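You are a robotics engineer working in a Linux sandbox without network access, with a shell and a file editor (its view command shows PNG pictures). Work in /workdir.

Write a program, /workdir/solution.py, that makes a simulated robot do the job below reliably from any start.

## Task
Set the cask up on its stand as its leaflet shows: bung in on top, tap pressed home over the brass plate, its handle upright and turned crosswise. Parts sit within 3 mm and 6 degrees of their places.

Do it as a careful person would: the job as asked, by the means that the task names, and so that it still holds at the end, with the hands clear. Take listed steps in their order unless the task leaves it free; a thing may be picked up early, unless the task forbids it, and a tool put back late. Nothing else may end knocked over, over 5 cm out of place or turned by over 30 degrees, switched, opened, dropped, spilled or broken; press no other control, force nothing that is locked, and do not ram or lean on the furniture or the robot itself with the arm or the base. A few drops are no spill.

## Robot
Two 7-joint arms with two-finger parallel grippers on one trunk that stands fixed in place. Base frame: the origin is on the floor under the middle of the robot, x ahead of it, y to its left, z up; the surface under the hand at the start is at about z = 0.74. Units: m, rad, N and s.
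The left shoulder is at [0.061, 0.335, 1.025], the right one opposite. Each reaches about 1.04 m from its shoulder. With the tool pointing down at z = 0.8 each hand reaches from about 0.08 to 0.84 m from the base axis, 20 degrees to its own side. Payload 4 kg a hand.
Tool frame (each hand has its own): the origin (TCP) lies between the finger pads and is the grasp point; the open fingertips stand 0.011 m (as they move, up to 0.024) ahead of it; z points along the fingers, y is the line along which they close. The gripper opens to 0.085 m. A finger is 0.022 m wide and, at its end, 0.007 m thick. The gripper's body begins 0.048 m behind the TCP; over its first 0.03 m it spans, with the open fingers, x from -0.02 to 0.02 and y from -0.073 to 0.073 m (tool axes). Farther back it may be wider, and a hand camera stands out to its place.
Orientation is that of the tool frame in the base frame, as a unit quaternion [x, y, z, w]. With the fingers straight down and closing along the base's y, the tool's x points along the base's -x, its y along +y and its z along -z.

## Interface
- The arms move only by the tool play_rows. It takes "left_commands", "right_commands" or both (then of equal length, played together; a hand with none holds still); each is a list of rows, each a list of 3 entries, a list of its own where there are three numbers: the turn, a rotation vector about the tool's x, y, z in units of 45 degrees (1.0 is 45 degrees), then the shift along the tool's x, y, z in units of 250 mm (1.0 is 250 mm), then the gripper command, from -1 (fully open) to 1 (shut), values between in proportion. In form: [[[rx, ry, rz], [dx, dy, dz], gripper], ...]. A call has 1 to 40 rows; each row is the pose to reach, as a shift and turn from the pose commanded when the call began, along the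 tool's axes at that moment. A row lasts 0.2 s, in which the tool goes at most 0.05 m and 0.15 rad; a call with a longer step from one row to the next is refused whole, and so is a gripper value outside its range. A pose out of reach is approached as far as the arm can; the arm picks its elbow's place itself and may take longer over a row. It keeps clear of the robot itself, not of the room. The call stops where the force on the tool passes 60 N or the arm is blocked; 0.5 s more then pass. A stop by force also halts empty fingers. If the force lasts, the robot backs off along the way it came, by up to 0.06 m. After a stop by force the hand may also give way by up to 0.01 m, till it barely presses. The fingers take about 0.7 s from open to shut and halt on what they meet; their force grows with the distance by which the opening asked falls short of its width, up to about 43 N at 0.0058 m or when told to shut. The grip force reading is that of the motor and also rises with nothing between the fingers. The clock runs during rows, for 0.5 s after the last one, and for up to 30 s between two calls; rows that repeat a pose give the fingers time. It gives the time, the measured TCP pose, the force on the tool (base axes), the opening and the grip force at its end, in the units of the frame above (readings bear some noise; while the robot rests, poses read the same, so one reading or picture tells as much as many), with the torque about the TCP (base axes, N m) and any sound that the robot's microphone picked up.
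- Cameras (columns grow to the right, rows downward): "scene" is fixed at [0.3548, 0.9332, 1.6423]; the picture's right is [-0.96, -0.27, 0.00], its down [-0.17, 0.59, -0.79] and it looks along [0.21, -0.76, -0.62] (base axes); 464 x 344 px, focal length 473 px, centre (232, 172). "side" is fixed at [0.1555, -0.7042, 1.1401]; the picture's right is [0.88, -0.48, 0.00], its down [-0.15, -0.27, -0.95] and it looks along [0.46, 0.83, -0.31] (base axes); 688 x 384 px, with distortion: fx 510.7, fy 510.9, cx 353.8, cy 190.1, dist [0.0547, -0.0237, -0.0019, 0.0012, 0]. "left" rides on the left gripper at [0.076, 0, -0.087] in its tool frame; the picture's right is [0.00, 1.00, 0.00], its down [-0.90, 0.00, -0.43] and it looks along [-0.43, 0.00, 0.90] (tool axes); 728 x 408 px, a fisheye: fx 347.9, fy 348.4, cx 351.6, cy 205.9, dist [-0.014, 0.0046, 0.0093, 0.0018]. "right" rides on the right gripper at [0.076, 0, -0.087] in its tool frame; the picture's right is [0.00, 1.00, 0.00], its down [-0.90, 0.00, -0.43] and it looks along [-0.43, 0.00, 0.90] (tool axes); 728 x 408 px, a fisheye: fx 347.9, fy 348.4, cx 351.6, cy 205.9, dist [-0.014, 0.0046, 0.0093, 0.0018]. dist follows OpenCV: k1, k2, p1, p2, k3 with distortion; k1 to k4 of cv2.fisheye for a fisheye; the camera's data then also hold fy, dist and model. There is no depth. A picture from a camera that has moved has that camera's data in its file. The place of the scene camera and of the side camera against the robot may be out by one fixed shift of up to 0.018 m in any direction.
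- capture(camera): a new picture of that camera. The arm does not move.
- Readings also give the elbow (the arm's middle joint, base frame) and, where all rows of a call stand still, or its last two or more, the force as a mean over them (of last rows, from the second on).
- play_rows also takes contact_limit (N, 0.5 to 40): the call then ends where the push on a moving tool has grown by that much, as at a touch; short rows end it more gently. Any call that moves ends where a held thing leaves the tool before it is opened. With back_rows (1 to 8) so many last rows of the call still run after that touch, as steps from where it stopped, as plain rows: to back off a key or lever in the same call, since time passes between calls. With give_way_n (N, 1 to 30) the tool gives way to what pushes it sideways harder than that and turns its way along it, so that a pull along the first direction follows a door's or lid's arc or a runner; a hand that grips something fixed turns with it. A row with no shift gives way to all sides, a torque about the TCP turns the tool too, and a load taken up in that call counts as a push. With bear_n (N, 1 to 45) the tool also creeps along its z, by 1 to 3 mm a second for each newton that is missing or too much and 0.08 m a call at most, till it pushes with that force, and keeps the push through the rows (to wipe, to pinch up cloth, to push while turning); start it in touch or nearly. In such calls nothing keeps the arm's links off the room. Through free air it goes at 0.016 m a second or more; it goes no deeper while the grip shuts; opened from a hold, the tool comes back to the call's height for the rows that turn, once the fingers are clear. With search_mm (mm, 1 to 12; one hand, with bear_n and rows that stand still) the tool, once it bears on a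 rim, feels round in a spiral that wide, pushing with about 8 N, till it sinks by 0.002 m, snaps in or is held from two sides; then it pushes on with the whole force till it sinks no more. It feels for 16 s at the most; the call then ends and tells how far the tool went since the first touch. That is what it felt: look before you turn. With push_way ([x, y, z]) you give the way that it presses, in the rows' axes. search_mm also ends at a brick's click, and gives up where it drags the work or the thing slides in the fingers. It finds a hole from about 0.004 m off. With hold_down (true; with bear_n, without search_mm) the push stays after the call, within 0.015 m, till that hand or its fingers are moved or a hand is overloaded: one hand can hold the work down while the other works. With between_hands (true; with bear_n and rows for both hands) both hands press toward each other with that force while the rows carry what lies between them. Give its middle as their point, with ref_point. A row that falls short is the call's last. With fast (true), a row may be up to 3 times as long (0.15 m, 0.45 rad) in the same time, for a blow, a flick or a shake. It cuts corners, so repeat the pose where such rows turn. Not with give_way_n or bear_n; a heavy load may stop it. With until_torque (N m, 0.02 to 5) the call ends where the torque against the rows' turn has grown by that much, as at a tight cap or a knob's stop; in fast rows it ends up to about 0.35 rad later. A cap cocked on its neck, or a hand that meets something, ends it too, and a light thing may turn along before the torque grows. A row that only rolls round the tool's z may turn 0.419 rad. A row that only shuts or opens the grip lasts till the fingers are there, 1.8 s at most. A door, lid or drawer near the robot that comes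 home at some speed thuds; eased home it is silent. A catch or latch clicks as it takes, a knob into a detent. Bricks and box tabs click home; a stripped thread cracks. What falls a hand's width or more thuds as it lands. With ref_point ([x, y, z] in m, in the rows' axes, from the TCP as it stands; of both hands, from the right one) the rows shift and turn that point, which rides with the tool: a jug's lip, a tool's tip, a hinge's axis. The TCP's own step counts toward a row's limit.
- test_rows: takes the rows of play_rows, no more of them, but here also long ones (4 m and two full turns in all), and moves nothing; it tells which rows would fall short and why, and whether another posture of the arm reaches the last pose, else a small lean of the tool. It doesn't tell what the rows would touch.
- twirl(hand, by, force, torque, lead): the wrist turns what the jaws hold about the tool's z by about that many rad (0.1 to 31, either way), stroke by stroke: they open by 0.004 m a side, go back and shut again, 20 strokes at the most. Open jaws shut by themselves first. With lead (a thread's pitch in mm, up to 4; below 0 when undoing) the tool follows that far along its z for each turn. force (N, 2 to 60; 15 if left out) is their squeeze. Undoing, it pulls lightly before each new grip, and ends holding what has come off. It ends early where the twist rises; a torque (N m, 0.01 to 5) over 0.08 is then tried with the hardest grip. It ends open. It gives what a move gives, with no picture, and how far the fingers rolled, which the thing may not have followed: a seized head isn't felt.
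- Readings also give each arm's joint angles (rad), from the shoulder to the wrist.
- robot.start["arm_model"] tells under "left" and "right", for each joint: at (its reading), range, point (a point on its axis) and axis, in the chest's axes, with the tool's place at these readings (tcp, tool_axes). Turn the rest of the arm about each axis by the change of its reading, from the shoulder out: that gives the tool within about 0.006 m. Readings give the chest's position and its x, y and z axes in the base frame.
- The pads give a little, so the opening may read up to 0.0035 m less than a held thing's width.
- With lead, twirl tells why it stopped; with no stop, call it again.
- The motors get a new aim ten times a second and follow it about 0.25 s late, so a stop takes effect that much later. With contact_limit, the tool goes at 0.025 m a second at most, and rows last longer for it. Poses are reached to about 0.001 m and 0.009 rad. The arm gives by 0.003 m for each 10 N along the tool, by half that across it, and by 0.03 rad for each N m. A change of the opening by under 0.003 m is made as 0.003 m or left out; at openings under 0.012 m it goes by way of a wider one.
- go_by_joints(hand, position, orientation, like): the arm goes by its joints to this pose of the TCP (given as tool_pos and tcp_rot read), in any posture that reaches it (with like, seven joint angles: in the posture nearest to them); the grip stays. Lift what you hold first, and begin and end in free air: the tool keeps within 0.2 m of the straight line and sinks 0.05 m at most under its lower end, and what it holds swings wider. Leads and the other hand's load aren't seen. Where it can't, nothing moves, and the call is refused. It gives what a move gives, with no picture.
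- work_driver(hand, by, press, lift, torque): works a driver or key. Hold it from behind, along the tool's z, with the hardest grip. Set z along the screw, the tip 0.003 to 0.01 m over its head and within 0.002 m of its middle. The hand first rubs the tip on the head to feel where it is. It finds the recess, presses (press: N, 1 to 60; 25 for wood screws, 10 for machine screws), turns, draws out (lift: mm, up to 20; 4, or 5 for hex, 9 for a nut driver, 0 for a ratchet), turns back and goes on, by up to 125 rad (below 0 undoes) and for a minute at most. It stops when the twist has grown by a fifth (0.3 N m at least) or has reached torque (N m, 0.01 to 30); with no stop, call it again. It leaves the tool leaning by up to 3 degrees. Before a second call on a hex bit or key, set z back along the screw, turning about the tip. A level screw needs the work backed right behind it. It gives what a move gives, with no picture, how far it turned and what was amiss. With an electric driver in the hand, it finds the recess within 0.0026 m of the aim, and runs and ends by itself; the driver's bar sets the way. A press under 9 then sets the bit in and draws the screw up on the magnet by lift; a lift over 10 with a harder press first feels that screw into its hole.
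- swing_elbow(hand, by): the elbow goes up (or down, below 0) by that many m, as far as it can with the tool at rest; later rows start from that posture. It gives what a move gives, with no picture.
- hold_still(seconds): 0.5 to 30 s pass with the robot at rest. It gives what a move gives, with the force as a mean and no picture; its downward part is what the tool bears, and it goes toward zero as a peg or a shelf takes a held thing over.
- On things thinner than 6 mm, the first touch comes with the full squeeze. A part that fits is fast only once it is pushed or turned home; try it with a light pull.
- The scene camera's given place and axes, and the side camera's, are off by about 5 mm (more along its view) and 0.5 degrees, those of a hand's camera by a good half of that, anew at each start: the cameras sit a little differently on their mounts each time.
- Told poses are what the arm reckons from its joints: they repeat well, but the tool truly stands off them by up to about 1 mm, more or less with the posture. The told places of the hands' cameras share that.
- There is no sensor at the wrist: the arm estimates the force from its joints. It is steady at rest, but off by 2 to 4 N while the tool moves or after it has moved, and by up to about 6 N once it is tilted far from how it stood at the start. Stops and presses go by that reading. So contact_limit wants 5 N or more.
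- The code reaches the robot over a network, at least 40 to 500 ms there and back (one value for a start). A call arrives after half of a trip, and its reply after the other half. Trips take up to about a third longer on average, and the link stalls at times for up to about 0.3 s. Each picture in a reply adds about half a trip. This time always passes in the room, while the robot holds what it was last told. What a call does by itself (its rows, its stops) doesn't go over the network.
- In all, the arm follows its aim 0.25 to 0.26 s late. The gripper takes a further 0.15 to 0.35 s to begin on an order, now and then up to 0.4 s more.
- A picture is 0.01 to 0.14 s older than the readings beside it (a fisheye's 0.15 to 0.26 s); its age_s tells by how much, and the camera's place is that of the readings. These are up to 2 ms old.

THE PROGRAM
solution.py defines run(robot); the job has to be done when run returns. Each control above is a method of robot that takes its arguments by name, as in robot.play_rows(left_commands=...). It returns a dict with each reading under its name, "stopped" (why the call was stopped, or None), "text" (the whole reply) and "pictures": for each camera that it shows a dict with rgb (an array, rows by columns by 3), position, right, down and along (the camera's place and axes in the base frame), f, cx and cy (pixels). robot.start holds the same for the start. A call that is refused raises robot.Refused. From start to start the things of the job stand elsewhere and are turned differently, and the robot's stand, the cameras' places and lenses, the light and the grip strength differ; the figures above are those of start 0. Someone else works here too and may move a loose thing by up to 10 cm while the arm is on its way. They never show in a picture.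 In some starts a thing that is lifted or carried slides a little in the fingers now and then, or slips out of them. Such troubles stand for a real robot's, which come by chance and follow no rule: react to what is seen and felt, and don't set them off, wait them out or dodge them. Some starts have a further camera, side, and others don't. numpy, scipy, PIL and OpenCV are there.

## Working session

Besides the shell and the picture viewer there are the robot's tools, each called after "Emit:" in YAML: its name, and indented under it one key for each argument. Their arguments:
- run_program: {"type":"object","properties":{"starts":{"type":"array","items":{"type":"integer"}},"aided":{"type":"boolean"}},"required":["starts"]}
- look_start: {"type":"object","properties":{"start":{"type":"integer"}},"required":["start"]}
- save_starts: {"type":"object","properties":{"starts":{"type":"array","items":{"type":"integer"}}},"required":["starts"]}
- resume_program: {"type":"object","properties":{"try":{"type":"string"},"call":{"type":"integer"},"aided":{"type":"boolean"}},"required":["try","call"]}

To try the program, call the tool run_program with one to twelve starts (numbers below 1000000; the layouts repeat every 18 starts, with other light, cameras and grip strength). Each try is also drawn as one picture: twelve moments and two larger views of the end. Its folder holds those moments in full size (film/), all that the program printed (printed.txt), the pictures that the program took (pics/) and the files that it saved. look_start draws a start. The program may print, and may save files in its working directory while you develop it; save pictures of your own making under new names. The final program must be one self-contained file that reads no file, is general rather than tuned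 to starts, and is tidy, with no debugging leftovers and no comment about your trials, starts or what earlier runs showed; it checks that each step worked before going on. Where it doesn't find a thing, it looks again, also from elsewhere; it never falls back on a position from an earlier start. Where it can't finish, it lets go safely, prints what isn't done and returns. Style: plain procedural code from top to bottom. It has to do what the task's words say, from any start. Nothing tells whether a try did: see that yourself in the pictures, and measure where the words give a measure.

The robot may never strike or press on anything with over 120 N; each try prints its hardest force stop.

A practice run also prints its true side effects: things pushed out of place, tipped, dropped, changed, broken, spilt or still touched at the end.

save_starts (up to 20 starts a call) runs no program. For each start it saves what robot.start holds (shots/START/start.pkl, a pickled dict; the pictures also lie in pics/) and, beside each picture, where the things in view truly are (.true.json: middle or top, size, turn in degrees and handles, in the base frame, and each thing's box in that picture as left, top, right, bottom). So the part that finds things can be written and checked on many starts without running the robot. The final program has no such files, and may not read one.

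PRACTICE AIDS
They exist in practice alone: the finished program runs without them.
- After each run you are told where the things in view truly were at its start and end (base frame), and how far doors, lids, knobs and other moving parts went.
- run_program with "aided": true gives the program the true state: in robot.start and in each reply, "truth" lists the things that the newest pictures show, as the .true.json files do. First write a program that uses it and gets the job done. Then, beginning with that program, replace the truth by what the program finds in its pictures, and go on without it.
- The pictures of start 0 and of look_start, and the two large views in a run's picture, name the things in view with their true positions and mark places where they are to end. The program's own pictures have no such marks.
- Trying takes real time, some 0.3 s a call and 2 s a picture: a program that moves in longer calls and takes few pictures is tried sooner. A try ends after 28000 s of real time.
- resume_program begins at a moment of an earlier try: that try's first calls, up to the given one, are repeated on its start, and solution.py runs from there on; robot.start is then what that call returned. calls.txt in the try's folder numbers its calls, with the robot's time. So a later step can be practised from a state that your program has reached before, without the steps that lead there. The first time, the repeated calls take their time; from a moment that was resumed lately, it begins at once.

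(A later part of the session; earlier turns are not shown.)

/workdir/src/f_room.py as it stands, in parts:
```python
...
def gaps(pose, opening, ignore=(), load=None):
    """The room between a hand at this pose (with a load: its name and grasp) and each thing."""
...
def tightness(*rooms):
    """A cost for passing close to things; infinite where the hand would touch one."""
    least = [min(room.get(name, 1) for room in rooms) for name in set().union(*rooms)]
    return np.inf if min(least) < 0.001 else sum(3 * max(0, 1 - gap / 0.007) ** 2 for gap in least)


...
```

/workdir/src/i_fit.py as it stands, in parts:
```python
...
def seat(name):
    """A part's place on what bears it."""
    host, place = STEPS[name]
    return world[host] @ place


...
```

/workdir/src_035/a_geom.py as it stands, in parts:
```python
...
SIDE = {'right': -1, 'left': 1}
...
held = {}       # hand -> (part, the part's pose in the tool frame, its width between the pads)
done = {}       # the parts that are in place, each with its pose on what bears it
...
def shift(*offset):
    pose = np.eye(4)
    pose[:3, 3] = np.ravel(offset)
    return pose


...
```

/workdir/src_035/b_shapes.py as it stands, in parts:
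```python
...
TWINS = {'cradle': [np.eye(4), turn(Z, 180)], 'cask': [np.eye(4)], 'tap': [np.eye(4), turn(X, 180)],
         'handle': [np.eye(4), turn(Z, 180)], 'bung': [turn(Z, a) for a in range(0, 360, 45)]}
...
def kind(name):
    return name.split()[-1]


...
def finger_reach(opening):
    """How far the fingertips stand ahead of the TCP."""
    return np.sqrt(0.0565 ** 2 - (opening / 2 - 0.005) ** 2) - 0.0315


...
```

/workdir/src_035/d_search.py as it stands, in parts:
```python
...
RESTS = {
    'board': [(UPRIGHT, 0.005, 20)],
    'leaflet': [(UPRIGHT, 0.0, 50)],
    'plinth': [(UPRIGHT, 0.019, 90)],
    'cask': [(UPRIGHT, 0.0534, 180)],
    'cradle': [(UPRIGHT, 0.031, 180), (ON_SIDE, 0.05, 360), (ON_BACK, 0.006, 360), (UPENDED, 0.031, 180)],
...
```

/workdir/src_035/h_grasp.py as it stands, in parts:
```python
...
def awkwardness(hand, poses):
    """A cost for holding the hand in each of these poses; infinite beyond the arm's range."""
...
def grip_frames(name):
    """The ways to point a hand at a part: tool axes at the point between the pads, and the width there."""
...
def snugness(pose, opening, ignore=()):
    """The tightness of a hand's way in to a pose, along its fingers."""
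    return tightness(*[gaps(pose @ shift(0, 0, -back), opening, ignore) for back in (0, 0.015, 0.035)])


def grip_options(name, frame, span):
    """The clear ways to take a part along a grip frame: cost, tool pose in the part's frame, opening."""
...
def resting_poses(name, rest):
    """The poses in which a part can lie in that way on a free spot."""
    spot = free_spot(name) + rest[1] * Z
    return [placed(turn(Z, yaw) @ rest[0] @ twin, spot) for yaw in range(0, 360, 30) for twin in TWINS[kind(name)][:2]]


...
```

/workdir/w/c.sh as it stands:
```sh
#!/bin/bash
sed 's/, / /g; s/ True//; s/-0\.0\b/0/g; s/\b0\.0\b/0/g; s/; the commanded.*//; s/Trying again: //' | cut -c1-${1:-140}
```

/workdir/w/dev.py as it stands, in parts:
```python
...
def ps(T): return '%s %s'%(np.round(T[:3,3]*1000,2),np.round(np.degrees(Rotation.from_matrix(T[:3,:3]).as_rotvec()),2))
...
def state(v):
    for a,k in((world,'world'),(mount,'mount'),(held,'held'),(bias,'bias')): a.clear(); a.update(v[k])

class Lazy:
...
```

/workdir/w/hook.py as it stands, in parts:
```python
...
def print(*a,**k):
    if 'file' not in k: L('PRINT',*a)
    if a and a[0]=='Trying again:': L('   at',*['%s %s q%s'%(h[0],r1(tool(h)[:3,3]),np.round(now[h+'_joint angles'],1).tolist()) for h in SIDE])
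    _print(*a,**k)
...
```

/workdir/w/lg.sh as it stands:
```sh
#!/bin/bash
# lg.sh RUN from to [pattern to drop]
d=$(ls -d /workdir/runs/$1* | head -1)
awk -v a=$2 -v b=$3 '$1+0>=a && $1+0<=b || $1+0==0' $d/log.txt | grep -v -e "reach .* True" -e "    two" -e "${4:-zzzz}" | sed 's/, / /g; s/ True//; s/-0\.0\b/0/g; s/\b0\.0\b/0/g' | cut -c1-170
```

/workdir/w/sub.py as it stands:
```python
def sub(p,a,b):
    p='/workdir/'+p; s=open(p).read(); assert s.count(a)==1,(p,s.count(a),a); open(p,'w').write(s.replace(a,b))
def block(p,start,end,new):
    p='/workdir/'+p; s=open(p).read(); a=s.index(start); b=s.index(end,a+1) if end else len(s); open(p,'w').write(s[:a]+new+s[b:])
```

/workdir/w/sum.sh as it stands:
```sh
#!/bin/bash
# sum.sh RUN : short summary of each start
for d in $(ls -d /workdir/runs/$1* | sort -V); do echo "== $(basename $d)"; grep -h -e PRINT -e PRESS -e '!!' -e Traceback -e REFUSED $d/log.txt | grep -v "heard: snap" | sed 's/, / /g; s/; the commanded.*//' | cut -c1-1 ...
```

```bash
cd /workdir; w/lg.sh 035_start9 695 800 | grep -v "reach " | cut -c1-150 | head -24; sed -n 131,143p src/b_shapes.py; grep -h "plan bung" runs/035_start{5,6,11,13,14}/log.txt | w/c.sh | awk '!s[$4 $5 $6 $7 $8 $9 $10]++' | head; python3 w/show.py 035_start9 77 81 85 87 0.7
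```

```text
708   grip v[88] 0.97 0s w 31.6 d [-0.1 0.3 1.6] [0 12.4 0] err [-0.3 1.4 -3.7] tilt 1
716   advance right gone 7.2 of 12.0 lag [-0.2 -0.9 -5.3] F [-1.2 -3.9 12.9] moved [0.2 0.4 -7.2]
721   refit bung v[89] 1.00 d [0.2 -4.8 0] [0.4 0 0] err [0.6 -1.6 -2.2] tilt 0
725   joints right [-0.9 0.7 -1.6 1.6 0.7 1.6 1.2]
728 plan bung 2s right open 48 hold [0 0 27.2] pick yaw -150 [0.8 0] goal yaw -15 [-2.5 0.1]
735   refit bung v[90] 1.00 d [-0.7 -0.4 0.3] [0 -0.1 0] err [-0.1 -2.1 -1.9] tilt 0
738   refit bung v[90 91] 0.99 d [0.5 0.2 1.1] [-0.1 0 0] err [0.4 -1.9 -0.8] tilt 0
752   refit cask v[92] 0.99 d [0.5 0.3 -0.5] [-0.7 -0.1 -0.1] err [0.8 -1.2 -0.2] tilt 90
752   grip v[92] 0.78 0s w 32.0 d [-0.2 -0.4 -0.1] [0 0 0] err [1.0 -0.9 -0.7] tilt 3
761   refit cask v[92 93] 0.97 d [-0.1 -0.1 0] [-0.2 -0.2 0.1] err [0.8 -1.4 -0.2] tilt 90
762   refit cask v[94] 0.99 d [-0.4 0.7 0.3] [0 0 0] err [0.4 -0.6 0.1] tilt 90
762   grip v[93 94] 0.81 2s w 32.0 d [0.6 -0.2 -0.5] [0 0.2 0] err [0.4 -0.7 -0.4] tilt 3
774   advance right gone 17.7 of 20.0 lag [-0.4 -0.2 -2.0] F [-0.1 -3.2 4.4] moved [0.6 -0.7 -17.7]
787   refit plinth v[95 96] 0.92 d [0.1 0.3 0.1] [0 0 0] err [-0.1 -1.3 0.2] tilt 0
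787   refit cask v[95 96] 0.98 d [0.1 0 0] [0 0 0] err [0.8 -1.4 -0.1] tilt 90
787   refit bung v[95 96] 0.76 d [0.7 -0.1 -0.9] [0.2 0 0] err [0.3 -1.3 -1.1] tilt 3
787 SEATED bung B [459 -49] y-90 | cask[29 0 848] y-90 t90 tap[-49 0 848] y-90 t90 hand[-58 0 852] y-90 t2 bung[30 3 902] y32 t3
    'tap': (tap_edges(), [round_side(X, np.linspace(0.012, 0.026, 6), 0.0066)]),
    'handle': (handle_edges(), [round_side(Z, np.linspace(-0.021, 0.005, 14), 0.0047)]),
    'bung': (bung_edges(), [round_side(Z, np.linspace(0.001, 0.012, 6), 0.016),
                            round_side(Z, np.linspace(-0.011, -0.004, 4), 0.01)]),
}
EDGES = {name: np.vstack(shape[0]) for name, shape in SHAPES.items()}
SIZE = {name: np.linalg.norm(edges[:, :3], axis=1).max() for name, edges in EDGES.items()}


def kind(name):
    return name.split()[-1]


469 plan bung 2s right open 48 hold [0 0 27.2] pick yaw -60 [0 0] goal yaw -16 [-0.8 0]
615 plan bung 3s right open 48 hold [0 0 27.2] pick yaw -60 [0 0] goal yaw -15 [0.4 0.2]
555 plan bung 1s right open 48 hold [0 0 27.2] pick yaw -120 [0.1 0] goal yaw -15 [-0.9 0]
797 plan bung 0s right open 48 hold [0 0 27.2] pick yaw -75 [0.2 0.2] goal yaw -15 [-0.9 0]
608 plan bung 2s right open 48 hold [3.6 0 26.9] pick yaw -180 [0 10.0] goal yaw -1 [-0.3 -10.1]
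654 plan bung 2s right open 48 hold [0 3.6 26.9] pick yaw -90 [-10.2 0] goal yaw -1 [-0.3 -10.1]
694 plan bung 2s right open 48 hold [2.6 2.6 26.9] pick yaw -135 [-7.9 6.7] goal yaw -1 [-0.3 -10.1]
731 plan bung 2s right open 48 hold [0 7.2 26.0] pick yaw -90 [-21.0 0.4] goal yaw -1 [-0.4 -20.1]
```

View /workdir/w/m1.png

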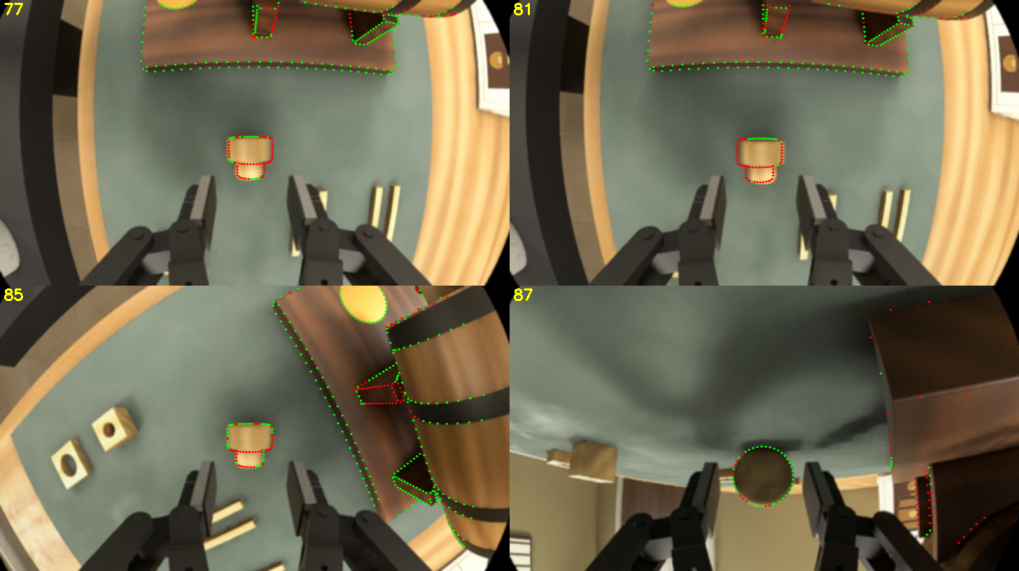

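```bash
cd /workdir; python3 - <<'E'
exec(open('/workdir/w/sub.py').read())
block('src/h_grasp.py','def remaining_effort(','def grip_options(','''def snugness(pose, opening, ignore=()):
    """The tightness of a hand's way in to a pose, along its fingers."""
    return tightness(*[gaps(pose @ shift(0, 0, -back), opening, ignore) for back in (0, 0.015, 0.035)])


def remaining_effort(name, pose):
    """A cost for having to take a part from that pose to its place."""
    frames, spans = grip_frames(name)
    starts, ends = pose @ frames, np.array([seat(name) @ twin for twin in TWINS[kind(name)]])[:, None] @ frames
    costs = np.min([awkwardness(hand, starts) + awkwardness(hand, ends).min(0) for hand in SIDE], 0)
    costs[np.abs(starts[:, 2, 1]) > 0.3] = np.inf
    for index in np.argsort(costs)[:6]:
        hold = starts[index] @ shift(0, 0, 0.003 - finger_reach(spans[index]))
        if costs[index] < 9 and snugness(hold, spans[index] + 0.008, [name]) < np.inf:
            return costs[index]
    return 9


''')
E
grep -n "RESTS = " -A9 src/*.py; cat > w/t18.py <<'E'
exec(open('/workdir/w/dev.py').read())
V=Lazy('035_start9')
for n in (74,77,85):
    state(V[n]); held.clear()
    if n==74: w0=dict(world)
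    for k in ('first cradle','second cradle','cask','tap','handle'): done[k]=np.eye(4)
    t=time.time(); G=resting_poses('bung',RESTS['bung'][2]); print(n,ps(G[0]),[round(float(remaining_effort('bung',g)),1) for g in G[::2]],'%.1f'%(time.time()-t))
E
python3 w/t18.py
```

```text
src/d_search.py:7:RESTS = {
src/d_search.py-8-    'board': [(UPRIGHT, 0.005, 20)],
src/d_search.py-9-    'leaflet': [(UPRIGHT, 0.0, 50)],
src/d_search.py-10-    'plinth': [(UPRIGHT, 0.019, 90)],
src/d_search.py-11-    'cask': [(UPRIGHT, 0.0534, 180)],
src/d_search.py-12-    'cradle': [(UPRIGHT, 0.031, 180), (ON_SIDE, 0.05, 360), (ON_BACK, 0.006, 360), (UPENDED, 0.031, 180)],
src/d_search.py-13-    'tap': [(UPRIGHT, 0.011, 360), (ON_SIDE, 0.011, 360), (ON_BACK, 0.029, 180)],
src/d_search.py-14-    'handle': [(UPRIGHT, 0.025, 180), (ON_BACK, 0.006, 360), (ON_SIDE, 0.018, 360), (UPENDED, 0.025, 180)],
src/d_search.py-15-    'bung': [(UPRIGHT, 0.015, 1), (ON_BACK, 0.016, 360), (UPENDED, 0.015, 1)],
src/d_search.py-16-}
74 [ 439.21 -191.52  764.79] [180.   0.   0.] [9.0, 9.0, 9.0, 9.0, 9.0, 9.0, 9.0, 9.0, 9.0, 9.0, 9.0, 9.0] 0.1
77 [ 439.21 -191.52  764.79] [180.   0.   0.] [9.0, 9.0, 9.0, 9.0, 9.0, 9.0, 9.0, 9.0, 9.0, 9.0, 9.0, 9.0] 0.0
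85 [ 439.21 -191.52  764.79] [180.   0.   0.] [9.0, 9.0, 9.0, 9.0, 9.0, 9.0, 9.0, 9.0, 9.0, 9.0, 9.0, 9.0] 0.0
```

```bash
cd /workdir; sed -i "s/RESTS\['bung'\]\[2\]/RESTS['bung'][1]/" w/t18.py; cat >> w/t18.py <<'E'
    G=resting_poses('bung',RESTS['bung'][0]); print([round(float(remaining_effort('bung',g)),1) for g in G[::2]])
    for nm in ('handle','tap','first cradle'):
      for r in RESTS[kind(nm)]:
        if n==85: G=resting_poses(nm,r); print(nm,[round(float(remaining_effort(nm,g)),1) for g in G[::2]])
E
python3 w/t18.py
```

```text
74 [ 439.21 -191.52  765.79] [  0. -90.   0.] [4.6, 4.7, 4.7, 4.7, 4.7, 4.7, 4.7, 4.9, 9.0, 9.0, 9.0, 4.3] 0.2
[0.0, 0.0, 0.0, 0.0, 0.0, 0.0, 0.0, 0.0, 0.0, 0.0, 0.0, 0.0]
77 [ 439.21 -191.52  765.79] [  0. -90.   0.] [4.6, 4.7, 4.7, 4.7, 4.7, 4.7, 4.7, 4.9, 9.0, 9.0, 9.0, 4.3] 0.1
[0.0, 0.0, 0.0, 0.0, 0.0, 0.0, 0.0, 0.0, 0.0, 0.0, 0.0, 0.0]
85 [ 439.21 -191.52  765.79] [  0. -90.   0.] [4.6, 4.7, 4.7, 4.7, 4.7, 4.7, 4.7, 4.9, 9.0, 9.0, 9.0, 4.3] 0.1
[0.0, 0.0, 0.0, 0.0, 0.0, 0.0, 0.0, 0.0, 0.0, 0.0, 0.0, 0.0]
handle [0.0, 0.0, 0.0, 0.0, 0.0, 0.0, 0.0, 0.0, 0.0, 0.0, 0.0, 0.0]
handle [9.0, 9.0, 9.0, 9.0, 9.0, 9.0, 9.0, 9.0, 9.0, 9.0, 9.0, 9.0]
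handle [9.0, 9.0, 9.0, 8.4, 6.7, 7.0, 7.6, 7.6, 4.8, 4.8, 9.0, 9.0]
handle [9.0, 9.0, 9.0, 9.0, 9.0, 9.0, 9.0, 9.0, 9.0, 9.0, 9.0, 9.0]
tap [0.0, 0.0, 0.0, 0.0, 0.0, 0.1, 0.6, 0.6, 0.6, 0.0, 0.0, 0.0]
tap [6.5, 6.5, 4.7, 4.6, 9.0, 7.5, 9.0, 6.1, 5.8, 5.2, 9.0, 7.0]
tap [5.8, 9.0, 7.6, 7.6, 7.6, 6.5, 5.8, 9.0, 7.6, 7.6, 7.6, 6.5]
first cradle [0.0, 0.0, 0.0, 0.0, 0.0, 0.0, 0.0, 0.0, 0.0, 0.0, 0.0, 0.0]
first cradle [5.0, 5.9, 5.6, 5.0, 5.0, 4.5, 4.5, 4.5, 4.5, 4.9, 5.0, 5.0]
first cradle [9.0, 9.0, 9.0, 9.0, 9.0, 9.0, 9.0, 9.0, 9.0, 9.0, 9.0, 9.0]
first cradle [9.0, 9.0, 9.0, 9.0, 9.0, 9.0, 9.0, 9.0, 9.0, 9.0, 9.0, 9.0]
```

```bash
cd /workdir; python3 - <<'E'
exec(open('/workdir/w/sub.py').read())
block('src/h_grasp.py','    for index in np.argsort(costs)[:6]:','def grip_options(','''    for index in np.argsort(costs)[:6]:
        hold = starts[index] @ shift(0, 0, -finger_reach(spans[index]))
        if costs[index] < 9 and snugness(hold, spans[index] + 0.008, [name, 'board']) < np.inf:
            return costs[index]
    return min(9, costs.min() + 3)


''')
E
python3 w/t18.py | tail -13; w/mk.sh w/hook.py
```

```text
85 [ 439.21 -191.52  765.79] [  0. -90.   0.] [4.6, 4.7, 4.7, 4.7, 4.7, 4.7, 4.7, 4.9, 7.4, 7.3, 7.3, 4.3] 0.1
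[0.0, 0.0, 0.0, 0.0, 0.0, 0.0, 0.0, 0.0, 0.0, 0.0, 0.0, 0.0]
handle [0.0, 0.0, 0.0, 0.0, 0.0, 0.0, 0.0, 0.0, 0.0, 0.0, 0.0, 0.0]
handle [4.9, 7.9, 7.9, 7.9, 7.9, 8.3, 8.7, 6.8, 6.3, 6.3, 6.3, 4.5]
handle [7.8, 7.8, 9.0, 8.4, 6.7, 7.0, 7.6, 7.6, 4.8, 4.8, 7.8, 7.8]
handle [9.0, 9.0, 9.0, 9.0, 9.0, 9.0, 9.0, 9.0, 9.0, 9.0, 9.0, 9.0]
tap [0.0, 0.0, 0.0, 0.0, 0.0, 0.1, 0.6, 0.6, 0.6, 0.0, 0.0, 0.0]
tap [6.5, 6.5, 4.3, 4.6, 9.0, 7.5, 9.0, 6.1, 5.8, 5.2, 8.2, 7.0]
tap [5.0, 8.0, 6.9, 6.4, 6.4, 5.6, 5.0, 8.0, 6.9, 6.4, 6.4, 5.6]
first cradle [0.0, 0.0, 0.0, 0.0, 0.0, 0.0, 0.0, 0.0, 0.0, 0.0, 0.0, 0.0]
first cradle [5.0, 5.9, 5.6, 5.0, 5.0, 4.5, 4.5, 4.5, 4.5, 4.9, 5.0, 5.0]
first cradle [9.0, 9.0, 9.0, 9.0, 9.0, 9.0, 9.0, 9.0, 9.0, 9.0, 9.0, 9.0]
first cradle [9.0, 9.0, 9.0, 9.0, 9.0, 9.0, 9.0, 9.0, 9.0, 9.0, 9.0, 9.0]
```

Emit:
run_program:
  starts: [13,14,11,0,4,17]
  aided: true

```text
start 13: the program ran to its end; ended at 639 s after 481 calls; force stops 0; side effects: none; picture: runs/048_start13/film.png
truly, at the start (base frame, m): cask cradle middle [0.589, -0.15, 0.781], turned -90.0 degrees; cask cradle middle [0.664, -0.15, 0.781], turned -90.0 degrees; small oak cask middle [0.559, 0.27, 0.803], turned -90.0 degrees; tap handle middle [0.629, -0.234, 0.775], turned -56.0 degrees; wooden bung middle [0.664, -0.056, 0.765], turned 64.0 degrees; wooden cask tap middle [0.47, -0.11, 0.761], turned -90.0 degrees; cask plinth middle [0.559, 0.05, 0.759], turned -90.0 degrees; cask work board middle [0.559, 0.05, 0.756], turned -90.0 degrees
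truly, at the end (base frame, m): cask cradle middle [0.549, 0.051, 0.786], turned -90.0 degrees; cask cradle middle [0.629, 0.051, 0.786], turned -90.0 degrees; small oak cask middle [0.587, 0.051, 0.848], turned -90.0 degrees; tap handle middle [0.5, 0.051, 0.852], turned 89.0 degrees; wooden bung middle [0.587, 0.052, 0.902], turned -70.0 degrees; wooden cask tap middle [0.509, 0.051, 0.848], turned -90.0 degrees
Trying again: the cask does not sit right
The cask is set up.
639 s robot, 612 s real, done 6 setbacks ['cask']

start 14: the program ran to its end; ended at 801 s after 584 calls; force stops 0; side effects: none; picture: runs/048_start14/film.png
truly, at the start (base frame, m): cask cradle middle [0.589, -0.05, 0.781], turned -90.0 degrees; cask cradle middle [0.664, -0.05, 0.781], turned -90.0 degrees; small oak cask middle [0.559, 0.37, 0.803], turned -90.0 degrees; tap handle middle [0.415, 0.026, 0.775], turned 164.0 degrees; wooden bung middle [0.444, -0.203, 0.765], turned 86.0 degrees; wooden cask tap middle [0.47, -0.01, 0.761], turned -90.0 degrees; cask plinth middle [0.559, 0.15, 0.759], turned -90.0 degrees; cask work board middle [0.559, 0.15, 0.756], turned -90.0 degrees; cask leaflet middle [0.892, 0.224, 0.873], turned -87.0 degrees
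truly, at the end (base frame, m): cask cradle middle [0.548, 0.151, 0.786], turned -90.0 degrees; cask cradle middle [0.628, 0.151, 0.786], turned -90.0 degrees; small oak cask middle [0.588, 0.151, 0.848], turned -90.0 degrees; tap handle middle [0.501, 0.15, 0.852], turned -90.0 degrees; wooden bung middle [0.588, 0.15, 0.902], turned -93.0 degrees; wooden cask tap middle [0.51, 0.15, 0.848], turned -90.0 degrees; cask plinth middle [0.558, 0.151, 0.759], turned -90.0 degrees; cask work board middle [0.559, 0.15, 0.756], turned -90.0 degrees
Trying again: the tap has slid too far in the fingers
Trying again: the cask does not sit right
Trying again: the cask does not sit right
The cask is set up.
801 s robot, 744 s real, done 6 setbacks ['tap', 'cask', 'cask']

start 11: the program ran to its end; ended at 837 s after 613 calls; force stops 0; side effects: none; picture: runs/048_start11/film.png
truly, at the start (base frame, m): cask cradle middle [0.439, -0.2, 0.781], turned -90.0 degrees; cask cradle middle [0.514, -0.2, 0.781], turned -90.0 degrees; small oak cask middle [0.409, 0.22, 0.803], turned -90.0 degrees; tap handle middle [0.456, -0.345, 0.775], turned 94.0 degrees; wooden bung middle [0.553, -0.231, 0.765], turned 73.0 degrees; wooden cask tap middle [0.32, -0.16, 0.761], turned -90.0 degrees; cask plinth middle [0.409, 0.0, 0.759], turned -90.0 degrees; cask leaflet middle [0.718, -0.095, 0.873], turned -84.0 degrees; cask work board middle [0.409, 0.0, 0.756], turned -90.0 degrees
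truly, at the end (base frame, m): cask cradle middle [0.399, 0.001, 0.786], turned -90.0 degrees; cask cradle middle [0.479, 0.002, 0.786], turned -90.0 degrees; small oak cask middle [0.439, 0.002, 0.848], turned -90.0 degrees; tap handle middle [0.352, 0.001, 0.852], turned -91.0 degrees; wooden bung middle [0.439, 0.002, 0.902], turned 118.0 degrees; wooden cask tap middle [0.361, 0.001, 0.848], turned -90.0 degrees; cask leaflet middle [0.718, -0.095, 0.873], turned -84.0 degrees; sealed tea tin middle [0.454, 0.745, 0.751], turned -90.0 degrees; cask plinth middle [0.409, 0.001, 0.759], turned -90.0 degrees
Trying again: the tap is not where it was
Trying again: the tap has not snapped home
Trying again: the cask does not sit right
The cask is set up.
836 s robot, 780 s real, done 6 setbacks ['tap', 'tap', 'cask']

start 0: the program ran to its end; ended at 616 s after 445 calls; force stops 0; side effects: none; picture: runs/048_start0/film.png
truly, at the start (base frame, m): cask cradle middle [0.589, -0.2, 0.781], turned -90.0 degrees; cask cradle middle [0.664, -0.2, 0.781], turned -90.0 degrees; small oak cask middle [0.559, 0.22, 0.803], turned -90.0 degrees; tap handle middle [0.421, 0.03, 0.775], turned -105.0 degrees; wooden bung middle [0.603, -0.286, 0.765], turned 48.0 degrees; wooden cask tap middle [0.47, -0.16, 0.761], turned -90.0 degrees; cask plinth middle [0.559, 0.0, 0.759], turned -90.0 degrees; cask work board middle [0.559, 0.0, 0.756], turned -90.0 degrees
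truly, at the end (base frame, m): cask cradle middle [0.549, 0.002, 0.786], turned -90.0 degrees; cask cradle middle [0.629, 0.001, 0.786], turned -90.0 degrees; small oak cask middle [0.59, 0.001, 0.848], turned -90.0 degrees; tap handle middle [0.503, 0.002, 0.852], turned -91.0 degrees; wooden bung middle [0.591, 0.003, 0.901], turned 92.0 degrees; wooden cask tap middle [0.512, 0.002, 0.848], turned -90.0 degrees; chocolate carton middle [0.484, 0.745, 0.75], turned -90.0 degrees
Trying again: the right arm was stopped: stopped in row 4 (right hand): the held thing left the tool; the commanded pose is now the measured one
The cask is set up.
616 s robot, 580 s real, done 6 setbacks ['first cradle']

start 4: the program ran to its end; ended at 2132 s after 1553 calls; force stops 0; side effects: none; picture: runs/048_start4/film.png
truly, at the start (base frame, m): cask cradle middle [0.589, -0.2, 0.781], turned -90.0 degrees; cask cradle middle [0.664, -0.2, 0.781], turned -90.0 degrees; small oak cask middle [0.559, 0.22, 0.803], turned -90.0 degrees; tap handle middle [0.732, -0.173, 0.765], turned -171.0 degrees; wooden bung middle [0.519, -0.279, 0.765], turned -152.0 degrees; wooden cask tap middle [0.47, -0.16, 0.761], turned -90.0 degrees; cask plinth middle [0.559, 0.0, 0.759], turned -90.0 degrees; cask work board middle [0.559, 0.0, 0.756], turned -90.0 degrees
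truly, at the end (base frame, m): cask cradle middle [0.548, 0.001, 0.786], turned -90.0 degrees; cask cradle middle [0.629, 0.001, 0.786], turned -90.0 degrees; small oak cask middle [0.589, 0.001, 0.848], turned -90.0 degrees; tap handle middle [0.516, -0.169, 0.764], turned 150.0 degrees; wooden bung middle [0.519, -0.279, 0.765], turned -152.0 degrees; wooden cask tap middle [0.511, 0.001, 0.848], turned -90.0 degrees; chocolate carton middle [0.484, 0.745, 0.75], turned -90.0 degrees
Trying again: the right arm was stopped: stopped in row 9 (right hand): the held thing left the tool; the commanded pose is now the measured one
Trying again: the right arm was stopped: stopped in row 13 (right hand): the held thing left the tool; the commanded pose is now the measured one
Trying again: the handle is not where it was
Trying again: there is no way to take the handle
Trying again: the handle is not where it was
Not done: handle, bung, last check
2132 s robot, 1604 s real, done 4 setbacks ['first cradle', 'handle', 'handle', 'handle', 'handle']

start 17: the program ran to its end; ended at 849 s after 498 calls; force stops 0; side effects: none; picture: runs/048_start17/film.png
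truly, at the start (base frame, m): cask cradle middle [0.589, -0.05, 0.781], turned -90.0 degrees; cask cradle middle [0.664, -0.05, 0.781], turned -90.0 degrees; small oak cask middle [0.559, 0.37, 0.803], turned -90.0 degrees; tap handle middle [0.494, -0.227, 0.775], turned 125.0 degrees; wooden bung middle [0.545, -0.129, 0.765], turned 125.0 degrees; wooden cask tap middle [0.47, -0.01, 0.761], turned -90.0 degrees; cask plinth middle [0.559, 0.15, 0.759], turned -90.0 degrees; cask work board middle [0.559, 0.15, 0.756], turned -90.0 degrees
truly, at the end (base frame, m): cask cradle middle [0.549, 0.151, 0.786], turned -90.0 degrees; cask cradle middle [0.629, 0.151, 0.786], turned -90.0 degrees; small oak cask middle [0.589, 0.151, 0.848], turned -90.0 degrees; tap handle middle [0.502, 0.151, 0.852], turned -90.0 degrees; wooden bung middle [0.589, 0.153, 0.902], turned -146.0 degrees; wooden cask tap middle [0.511, 0.151, 0.848], turned -90.0 degrees; cask plinth middle [0.559, 0.151, 0.759], turned -90.0 degrees; cask work board middle [0.559, 0.15, 0.756], turned -90.0 degrees
Trying again: the cask does not sit right
The cask is set up.
849 s robot, 740 s real, done 6 setbacks ['cask']
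```

```bash
cd /workdir; w/sum.sh 048; grep -e "^[0-9]* plan" -e PRINT runs/048_start4/log.txt | awk '$1>400' | w/c.sh 130 | head -70
```

```text
== 048_start0
94     !! 59 ['stopped in row 4 (right hand): the held thing left the tool
96 PRINT Trying again: the right arm was stopped: stopped in row 4 (right hand): the held thing left the tool
415 PRESS snap True forces [(-27 28) (-30 29) (-6 3) (-8 5) (-4 1)] cap ([64 51] [41 40])
616 PRINT The cask is set up.
616 PRINT 616 s robot 580 s real done 6 setbacks ['first cradle']
612 SEATED bung B [559 1] y-90 | cask[31 0 848] y-90 t90 tap[-47 1 848] y-90 t90 hand[-56 1 852] y-91 t1 bung[32 2 901] y92 t1
== 048_start4
106     !! 62 ['heard: thud' 'stopped in row 9 (right hand): the held thing left the tool
108 PRINT Trying again: the right arm was stopped: stopped in row 9 (right hand): the held thing left the tool
463 PRESS snap True forces [(-16 19) (-17 22) (-4 6) (-4 7) (-1 2)] cap ([65 49] [41 40])
525     !! 341 ['heard: thud' 'stopped in row 13 (right hand): the held thing left the tool
529 PRINT Trying again: the right arm was stopped: stopped in row 13 (right hand): the held thing left the tool
2054 PRINT Trying again: the handle is not where it was
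2076 PRINT Trying again: there is no way to take the handle
2124 PRINT Trying again: the handle is not where it was
2124     !! 1551 ['right hand out of reach approached as far as the arm can: row 2 (row 2: joint 4 at its end (1 is at the shoulder); short by 0.008 m
2125     !! 1552 ['right hand out of reach approached as far as the arm can: row 5 (row 5: joint 6 at its end (1 is at the shoulder); short by 0.019 m
2132 PRINT Not done: handle bung last check
2132 PRINT 2132 s robot 1604 s real done 4 setbacks ['first cradle' 'handle' 'handle' 'handle' 'handle']
505 SEATED tap B [558 1] y-90 | cask[31 0 848] y-91 t90 tap[-48 1 848] y-91 t90
== 048_start11
264 PRINT Trying again: the tap is not where it was
414     !! 297 ['stopped in row 4 (right hand): the arm was blocked
419     !! 302 ['stopped in row 1 (left hand): the held thing left the tool
422 PRESS snap False forces [(-5 3) (-5 3) (-5 4) (-2 1) (-2 1)] cap ([442 32] [46 47])
443 PRINT Trying again: the tap has not snapped home
563 PRESS snap True forces [(-30 31) (-34 34) (-6 3) (-6 4) (-2 1)] cap ([65 73] [45 47])
564     !! 404 ['stopped in row 3 (left hand): the held thing left the tool
757 PRINT Trying again: the cask does not sit right
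836 PRINT The cask is set up.
836 PRINT 836 s robot 780 s real done 6 setbacks ['tap' 'tap' 'cask']
830 SEATED bung B [409 1] y-90 | cask[30 1 848] y-90 t90 tap[-48 0 848] y-90 t90 hand[-57 0 852] y-91 t2 bung[30 1 902] y118 t0
== 048_start13
249 PRINT Trying again: the cask does not sit right
429 PRESS snap True forces [(-5 6) (-4 4) (-5 4) (-4 5) (-3 1)] cap ([64 48] [42 40])
430     !! 340 ['stopped in row 1 (left hand): the held thing left the tool
639 PRINT The cask is set up.
639 PRINT 639 s robot 612 s real done 6 setbacks ['cask']
634 SEATED bung B [559 51] y-90 | cask[28 0 848] y-90 t90 tap[-50 0 848] y-90 t90 hand[-59 0 852] y89 t2 bung[28 1 902] y-70 t0
== 048_start14
316 PRINT Trying again: the tap has slid too far in the fingers
466 PRESS snap True forces [(-32 32) (-4 4) (-5 5) (-5 4) (-2 0)] cap ([80 48] [47 37])
502 PRINT Trying again: the cask does not sit right
726 PRINT Trying again: the cask does not sit right
801 PRINT The cask is set up.
801 PRINT 801 s robot 744 s real done 6 setbacks ['tap' 'cask' 'cask']
796 SEATED bung B [558 151] y-90 | cask[30 0 848] y-90 t90 tap[-48 -1 848] y-90 t90 hand[-57 -1 852] y-90 t4 bung[30 -1 902] y-93 t1
== 048_start17
477 PRESS snap True forces [(-35 37) (-4 5) (-4 5) (-5 5) (0 1)] cap ([57 50] [48 37])
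734 PRINT Trying again: the cask does not sit right
849 PRINT The cask is set up.
849 PRINT 849 s robot 740 s real done 6 setbacks ['cask']
838 SEATED bung B [559 151] y-90 | cask[30 0 848] y-90 t90 tap[-48 0 848] y-90 t90 hand[-57 0 852] y-90 t4 bung[30 2 902] y-146 t2
510 plan handle 0s right open 52 hold [-4.0 0 30.7] pick yaw -81 [-0.1 0] goal yaw -0 [-0.1 -0.2]
529 PRINT the right arm was stopped: stopped in row 13 (right hand): the held thing left the tool
580 plan handle 0s none
580 plan handle 0s none
580 plan handle 4s right open 29 hold [0 -15.3 -1.3] pick yaw -5 [-5.9 -32.7] goal yaw -30 [15.0 26.0]
623 plan handle 0s none
623 plan handle 0s none
623 plan handle 1s right open 29 hold [0 -16.0 16.2] pick yaw -30 [-2.0 1.6] goal yaw -60 [0 0]
661 plan handle 1s none
661 plan handle 0s none
661 plan handle 1s right open 29 hold [0 -16.0 16.2] pick yaw -60 [-1.5 -1.2] goal yaw -30 [0 0]
699 plan handle 0s none
699 plan handle 0s none
699 plan handle 0s right open 29 hold [0 -16.0 16.2] pick yaw -30 [-1.6 -1.7] goal yaw -60 [0 0]
731 plan handle 1s none
731 plan handle 0s none
731 plan handle 1s right open 29 hold [0 -16.0 16.2] pick yaw -60 [-1.7 -1.0] goal yaw -60 [0 0]
768 plan handle 0s none
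768 plan handle 0s none
768 plan handle 0s right open 29 hold [0 -16.0 16.2] pick yaw -61 [-1.9 -1.3] goal yaw -60 [0 0]
806 plan handle 1s none
806 plan handle 0s none
806 plan handle 1s right open 29 hold [0 -16.0 16.2] pick yaw -60 [-1.4 -1.1] goal yaw -60 [0 0]
841 plan handle 1s none
841 plan handle 0s none
841 plan handle 1s right open 29 hold [0 -16.0 16.2] pick yaw -60 [-1.3 -0.9] goal yaw -60 [0 0]
874 plan handle 1s none
874 plan handle 0s none
874 plan handle 1s right open 29 hold [0 -16.0 16.2] pick yaw -60 [-1.2 -0.7] goal yaw -30 [0 0]
911 plan handle 0s none
911 plan handle 0s none
911 plan handle 0s right open 29 hold [0 -15.7 13.4] pick yaw -30 [3.8 6.8] goal yaw -30 [5.0 8.7]
949 plan handle 1s none
949 plan handle 0s none
949 plan handle 1s right open 29 hold [0 -16.0 16.2] pick yaw -31 [-0.7 -1.2] goal yaw -30 [0 0]
984 plan handle 0s none
984 plan handle 0s none
984 plan handle 1s right open 29 hold [0 -16.0 16.2] pick yaw -30 [-1.2 -2.2] goal yaw -30 [0 0]
1016 plan handle 0s none
1016 plan handle 0s none
1016 plan handle 0s right open 29 hold [0 -16.0 16.2] pick yaw -30 [-1.1 -1.9] goal yaw -30 [0 0]
1050 plan handle 0s none
1050 plan handle 0s none
1050 plan handle 0s right open 29 hold [0 -16.0 16.2] pick yaw -31 [-1.1 -2.2] goal yaw -60 [0 0]
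1089 plan handle 0s none
1089 plan handle 0s none
1089 plan handle 1s right open 29 hold [0 -16.0 16.2] pick yaw -60 [-1.7 -1.2] goal yaw -30 [0 0]
1124 plan handle 1s none
1124 plan handle 0s none
1124 plan handle 1s right open 29 hold [0 -16.0 16.2] pick yaw -31 [-0.7 -1.9] goal yaw -30 [0 0]
1154 plan handle 0s none
1154 plan handle 0s none
1154 plan handle 1s right open 29 hold [0 -16.0 16.2] pick yaw -30 [-0.1 -0.4] goal yaw -60 [0 0]
1189 plan handle 0s none
1189 plan handle 0s none
1189 plan handle 0s right open 29 hold [0 -16.0 16.2] pick yaw -60 [-2.1 -1.3] goal yaw -60 [0 0]
1218 plan handle 1s none
1218 plan handle 0s none
1218 plan handle 1s right open 29 hold [0 -16.0 16.2] pick yaw -60 [-1.4 -1.0] goal yaw -30 [0 0]
1249 plan handle 1s none
1249 plan handle 0s none
1249 plan handle 1s right open 29 hold [0 -16.0 16.2] pick yaw -30 [0.3 -0.9] goal yaw -60 [0 0]
1284 plan handle 0s none
1284 plan handle 0s none
1284 plan handle 0s right open 29 hold [0 -16.0 16.2] pick yaw -61 [-2.1 -1.3] goal yaw -30 [0 0]
1321 plan handle 0s none
1321 plan handle 0s none
1321 plan handle 0s right open 29 hold [0 -15.7 13.4] pick yaw -30 [4.4 6.6] goal yaw -30 [5.0 8.7]
1355 plan handle 1s none
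1355 plan handle 0s none
```

```bash
cd /workdir; grep -h "brace right" runs/048_start*/log.txt | w/c.sh 150; w/lg.sh 048_start11 250 300 | cut -c1-150; w/lg.sh 048_start4 2040 2140 | cut -c1-150; w/lg.sh 048_start4 525 625 | cut -c1-150
```

```text
384   brace right [0.273 -0.2701 1.3829] -> [0.323 -0.3391 1.353] q [-0.009 0.686 -0.808 1.848 0.492 0.541 -1.114]
377   brace right [0.235 -0.3151 1.407] -> [0.242 -0.3221 1.404] q [0.082 0.457 -0.733 2.323 -0.134 0.079 -0.668]
527   brace right [0.215 -0.266 1.4111] -> [0.215 -0.266 1.4111] q [0.431 0.417 -0.555 2.115 0.361 0.471 -1.326]
390   brace right [0.2821 -0.244 1.3719] -> [0.3228 -0.293 1.3511] q [0.166 0.695 -0.696 1.759 0.41 0.546 -1.1]
434   brace right [0.2939 -0.2 1.35] -> [0.337 -0.2418 1.3291] q [0.33 0.77 -0.63 1.655 0.321 0.426 -1.105]
434   brace right [0.292 -0.1809 1.3429] -> [0.3162 -0.2021 1.3331] q [0.483 0.756 -0.496 1.524 0.269 0.623 -1.101]
433   brace right [0.2711 -0.2701 1.384] -> [0.322 -0.3402 1.3539] q [-0.009 0.682 -0.808 1.855 0.499 0.532 -1.119]
251   refit cask v[36 37] 0.88 d [-0.3 -0.1 -0.6] [1.2 -0.5 0.2] err [-0.5 1.0 -0.2] tilt 90
251   refit plinth v[36 37] 0.88 d [0 0 0] [0 0 0.2] err [-0.3 0.7 0.2] tilt 0
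251 MISFIT cask 0.6 mm 1.5 deg [0 -0.2 -0.5]
258 plan tap 1s right open 38 hold [-22.0 0 18.7] pick yaw -0 [-0.1 0] goal yaw 1 [1.4 -0.1]
264   refit tap v[38] False 0.00 d [0 0 0] [0 0 0] err [-84.8 -29.3 0.2] tilt 90
264 PRINT Trying again: the tap is not where it was
264    at r [298.2 -158.8 830.1] q[0 0.5 -0.8 2.3 0.7 0.6 1.8] l [449.9 429.9 1060.0] q[-0.5 0.2 -0.3 1.5 0.1 1.4 2.1]
284   refit tap v[39 40 41] False 0.00 d [0 0 0] [0 0 0] err [-84.8 -29.3 0.2] tilt 90
284   search tap: 0.92 (3 views 9s)
284 plan tap 3s right open 38 hold [-21.2 0 18.4] pick yaw 5 [0.9 -10.0] goal yaw 1 [1.5 -10.1]
298   refit tap v[42] 0.92 d [0.4 0.2 -0.1] [0.2 0 0] err [-0.1 1.2 0.1] tilt 90
2047   advance right gone 0 of 12.0 lag [-4.6 0.2 -17.9] F [-0.8 -1.7 33.8] moved [-0.1 0.1 0]
2054   refit handle v[225] False 0.52 d [0 0 0] [0 0 0] err [-16.1 9.3 11.7] tilt 66
2054 PRINT Trying again: the handle is not where it was
2054    at r [472.2 -142.3 835.5] q[0.3 0.6 -0.5 2.0 1.0 0.8 1.1] l [450.1 429.8 1060.0] q[-0.6 0.3 -0.5 1.5 0.1 1.4 2.0]
2076   refit handle v[226 227 228] False 0.26 d [0 0 0] [0 0 0] err [-16.1 9.3 11.7] tilt 66
2076   search handle: 0.90 (3 views 8s)
2076 plan handle 0s none
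2076 plan handle 2s none
2076 plan handle 0s none
2076 plan handle 0s none
2076 PRINT Trying again: there is no way to take the handle
2076    at r [471.3 -162.8 953.2] q[0.3 0.3 -0.2 1.9 0.2 0.7 -0.5] l [450.1 429.8 1060.0] q[-0.6 0.3 -0.5 1.5 0.1 1.4 2.0]
2108   refit handle v[229 230 231] False 0.37 d [0 0 0] [0 0 0] err [140.2 123.6 4.6] tilt 66
2108   search handle: 0.75 (3 views 7s)
2108 plan handle 6s right open 52 hold [-13.0 0 30.1] pick yaw -90 [-15.5 0.3] goal yaw -0 [-0.2 -20.2]
2124   refit handle v[232] False 0.21 d [0 0 0] [0 0 0] err [59.9 230.7 29.0] tilt 66
2124 PRINT Trying again: the handle is not where it was
2124    at r [577.2 85.6 873.9] q[0.8 1.3 0 0.1 0.2 1.9 0.9] l [450.1 429.8 1060.0] q[-0.6 0.3 -0.5 1.5 0.1 1.4 2.0]
2124     !! 1551 ['right hand out of reach approached as far as the arm can: row 2 (row 2: joint 4 at its end (1 is at the shoulder); short by 0.008 m
2125     !! 1552 ['right hand out of reach approached as far as the arm can: row 5 (row 5: joint 6 at its end (1 is at the shoulder); short by 0.019 m
2128   joints right [0.8 1.0 0.2 0.2 0 2.1 0.9]
2132 PRINT Not done: handle bung last check
2132 PRINT 2132 s robot 1604 s real done 4 setbacks ['first cradle' 'handle' 'handle' 'handle' 'handle']
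525     !! 341 ['heard: thud' 'stopped in row 13 (right hand): the held thing left the tool; the commanded pose is now the measured one']
529 PRINT Trying again: the right arm was stopped: stopped in row 13 (right hand): the held thing left the tool; the commanded pose is now the measure
529    at r [639.2 -119.0 1009.6] q[0.2 0.8 -0.3 0.8 0.2 1.6 1.9] l [450.1 429.9 1060.0] q[-0.6 0.3 -0.5 1.5 0.1 1.4 2.0]
552   refit handle v[56 57 58] False 0.11 d [0 0 0] [0 0 0] err [29.0 63.0 197.2] tilt 153
552   search handle: 0.64 (3 views 7s)
552   search handle: 0.71 (3 views 6s)
580   search handle: 0.85 (3 views 5s)
580 plan handle 0s none
580 plan handle 0s none
580 plan handle 4s right open 29 hold [0 -15.3 -1.3] pick yaw -5 [-5.9 -32.7] goal yaw -30 [15.0 26.0]
592   refit handle v[62] 0.97 d [0.2 0.1 0.3] [-0.1 -0.1 -0.2] err [0 -0.5 -0.1] tilt 153
592   refit bung v[62] 0.99 d [-0.3 -0.2 -0.1] [0 0 0] err [-0.6 -0.5 -0.4] tilt 0
595   refit handle v[62 63] 0.96 d [-1.2 0.2 1.0] [0 0 0.2] err [-1.2 -0.3 0.9] tilt 153
608   grip v[64] 0.92 0s w 12.7 d [0 -1.0 0.1] [0 2.9 0] err [-0.2 -0.5 1.5] tilt 89
612   advance right gone 1.7 of 12.0 lag [-0.7 -0.3 -2.7] F [-0.3 1.4 2.2] moved [0.1 0.4 -1.7]
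618   refit handle v[65] 0.98 d [0.9 -0.7 0] [-2.0 1.7 0.6] err [0.2 -0.4 2.8] tilt 90
623 plan handle 0s none
623 plan handle 0s none
623 plan handle 1s right open 29 hold [0 -16.0 16.2] pick yaw -30 [-2.0 1.6] goal yaw -60 [0 0]
```

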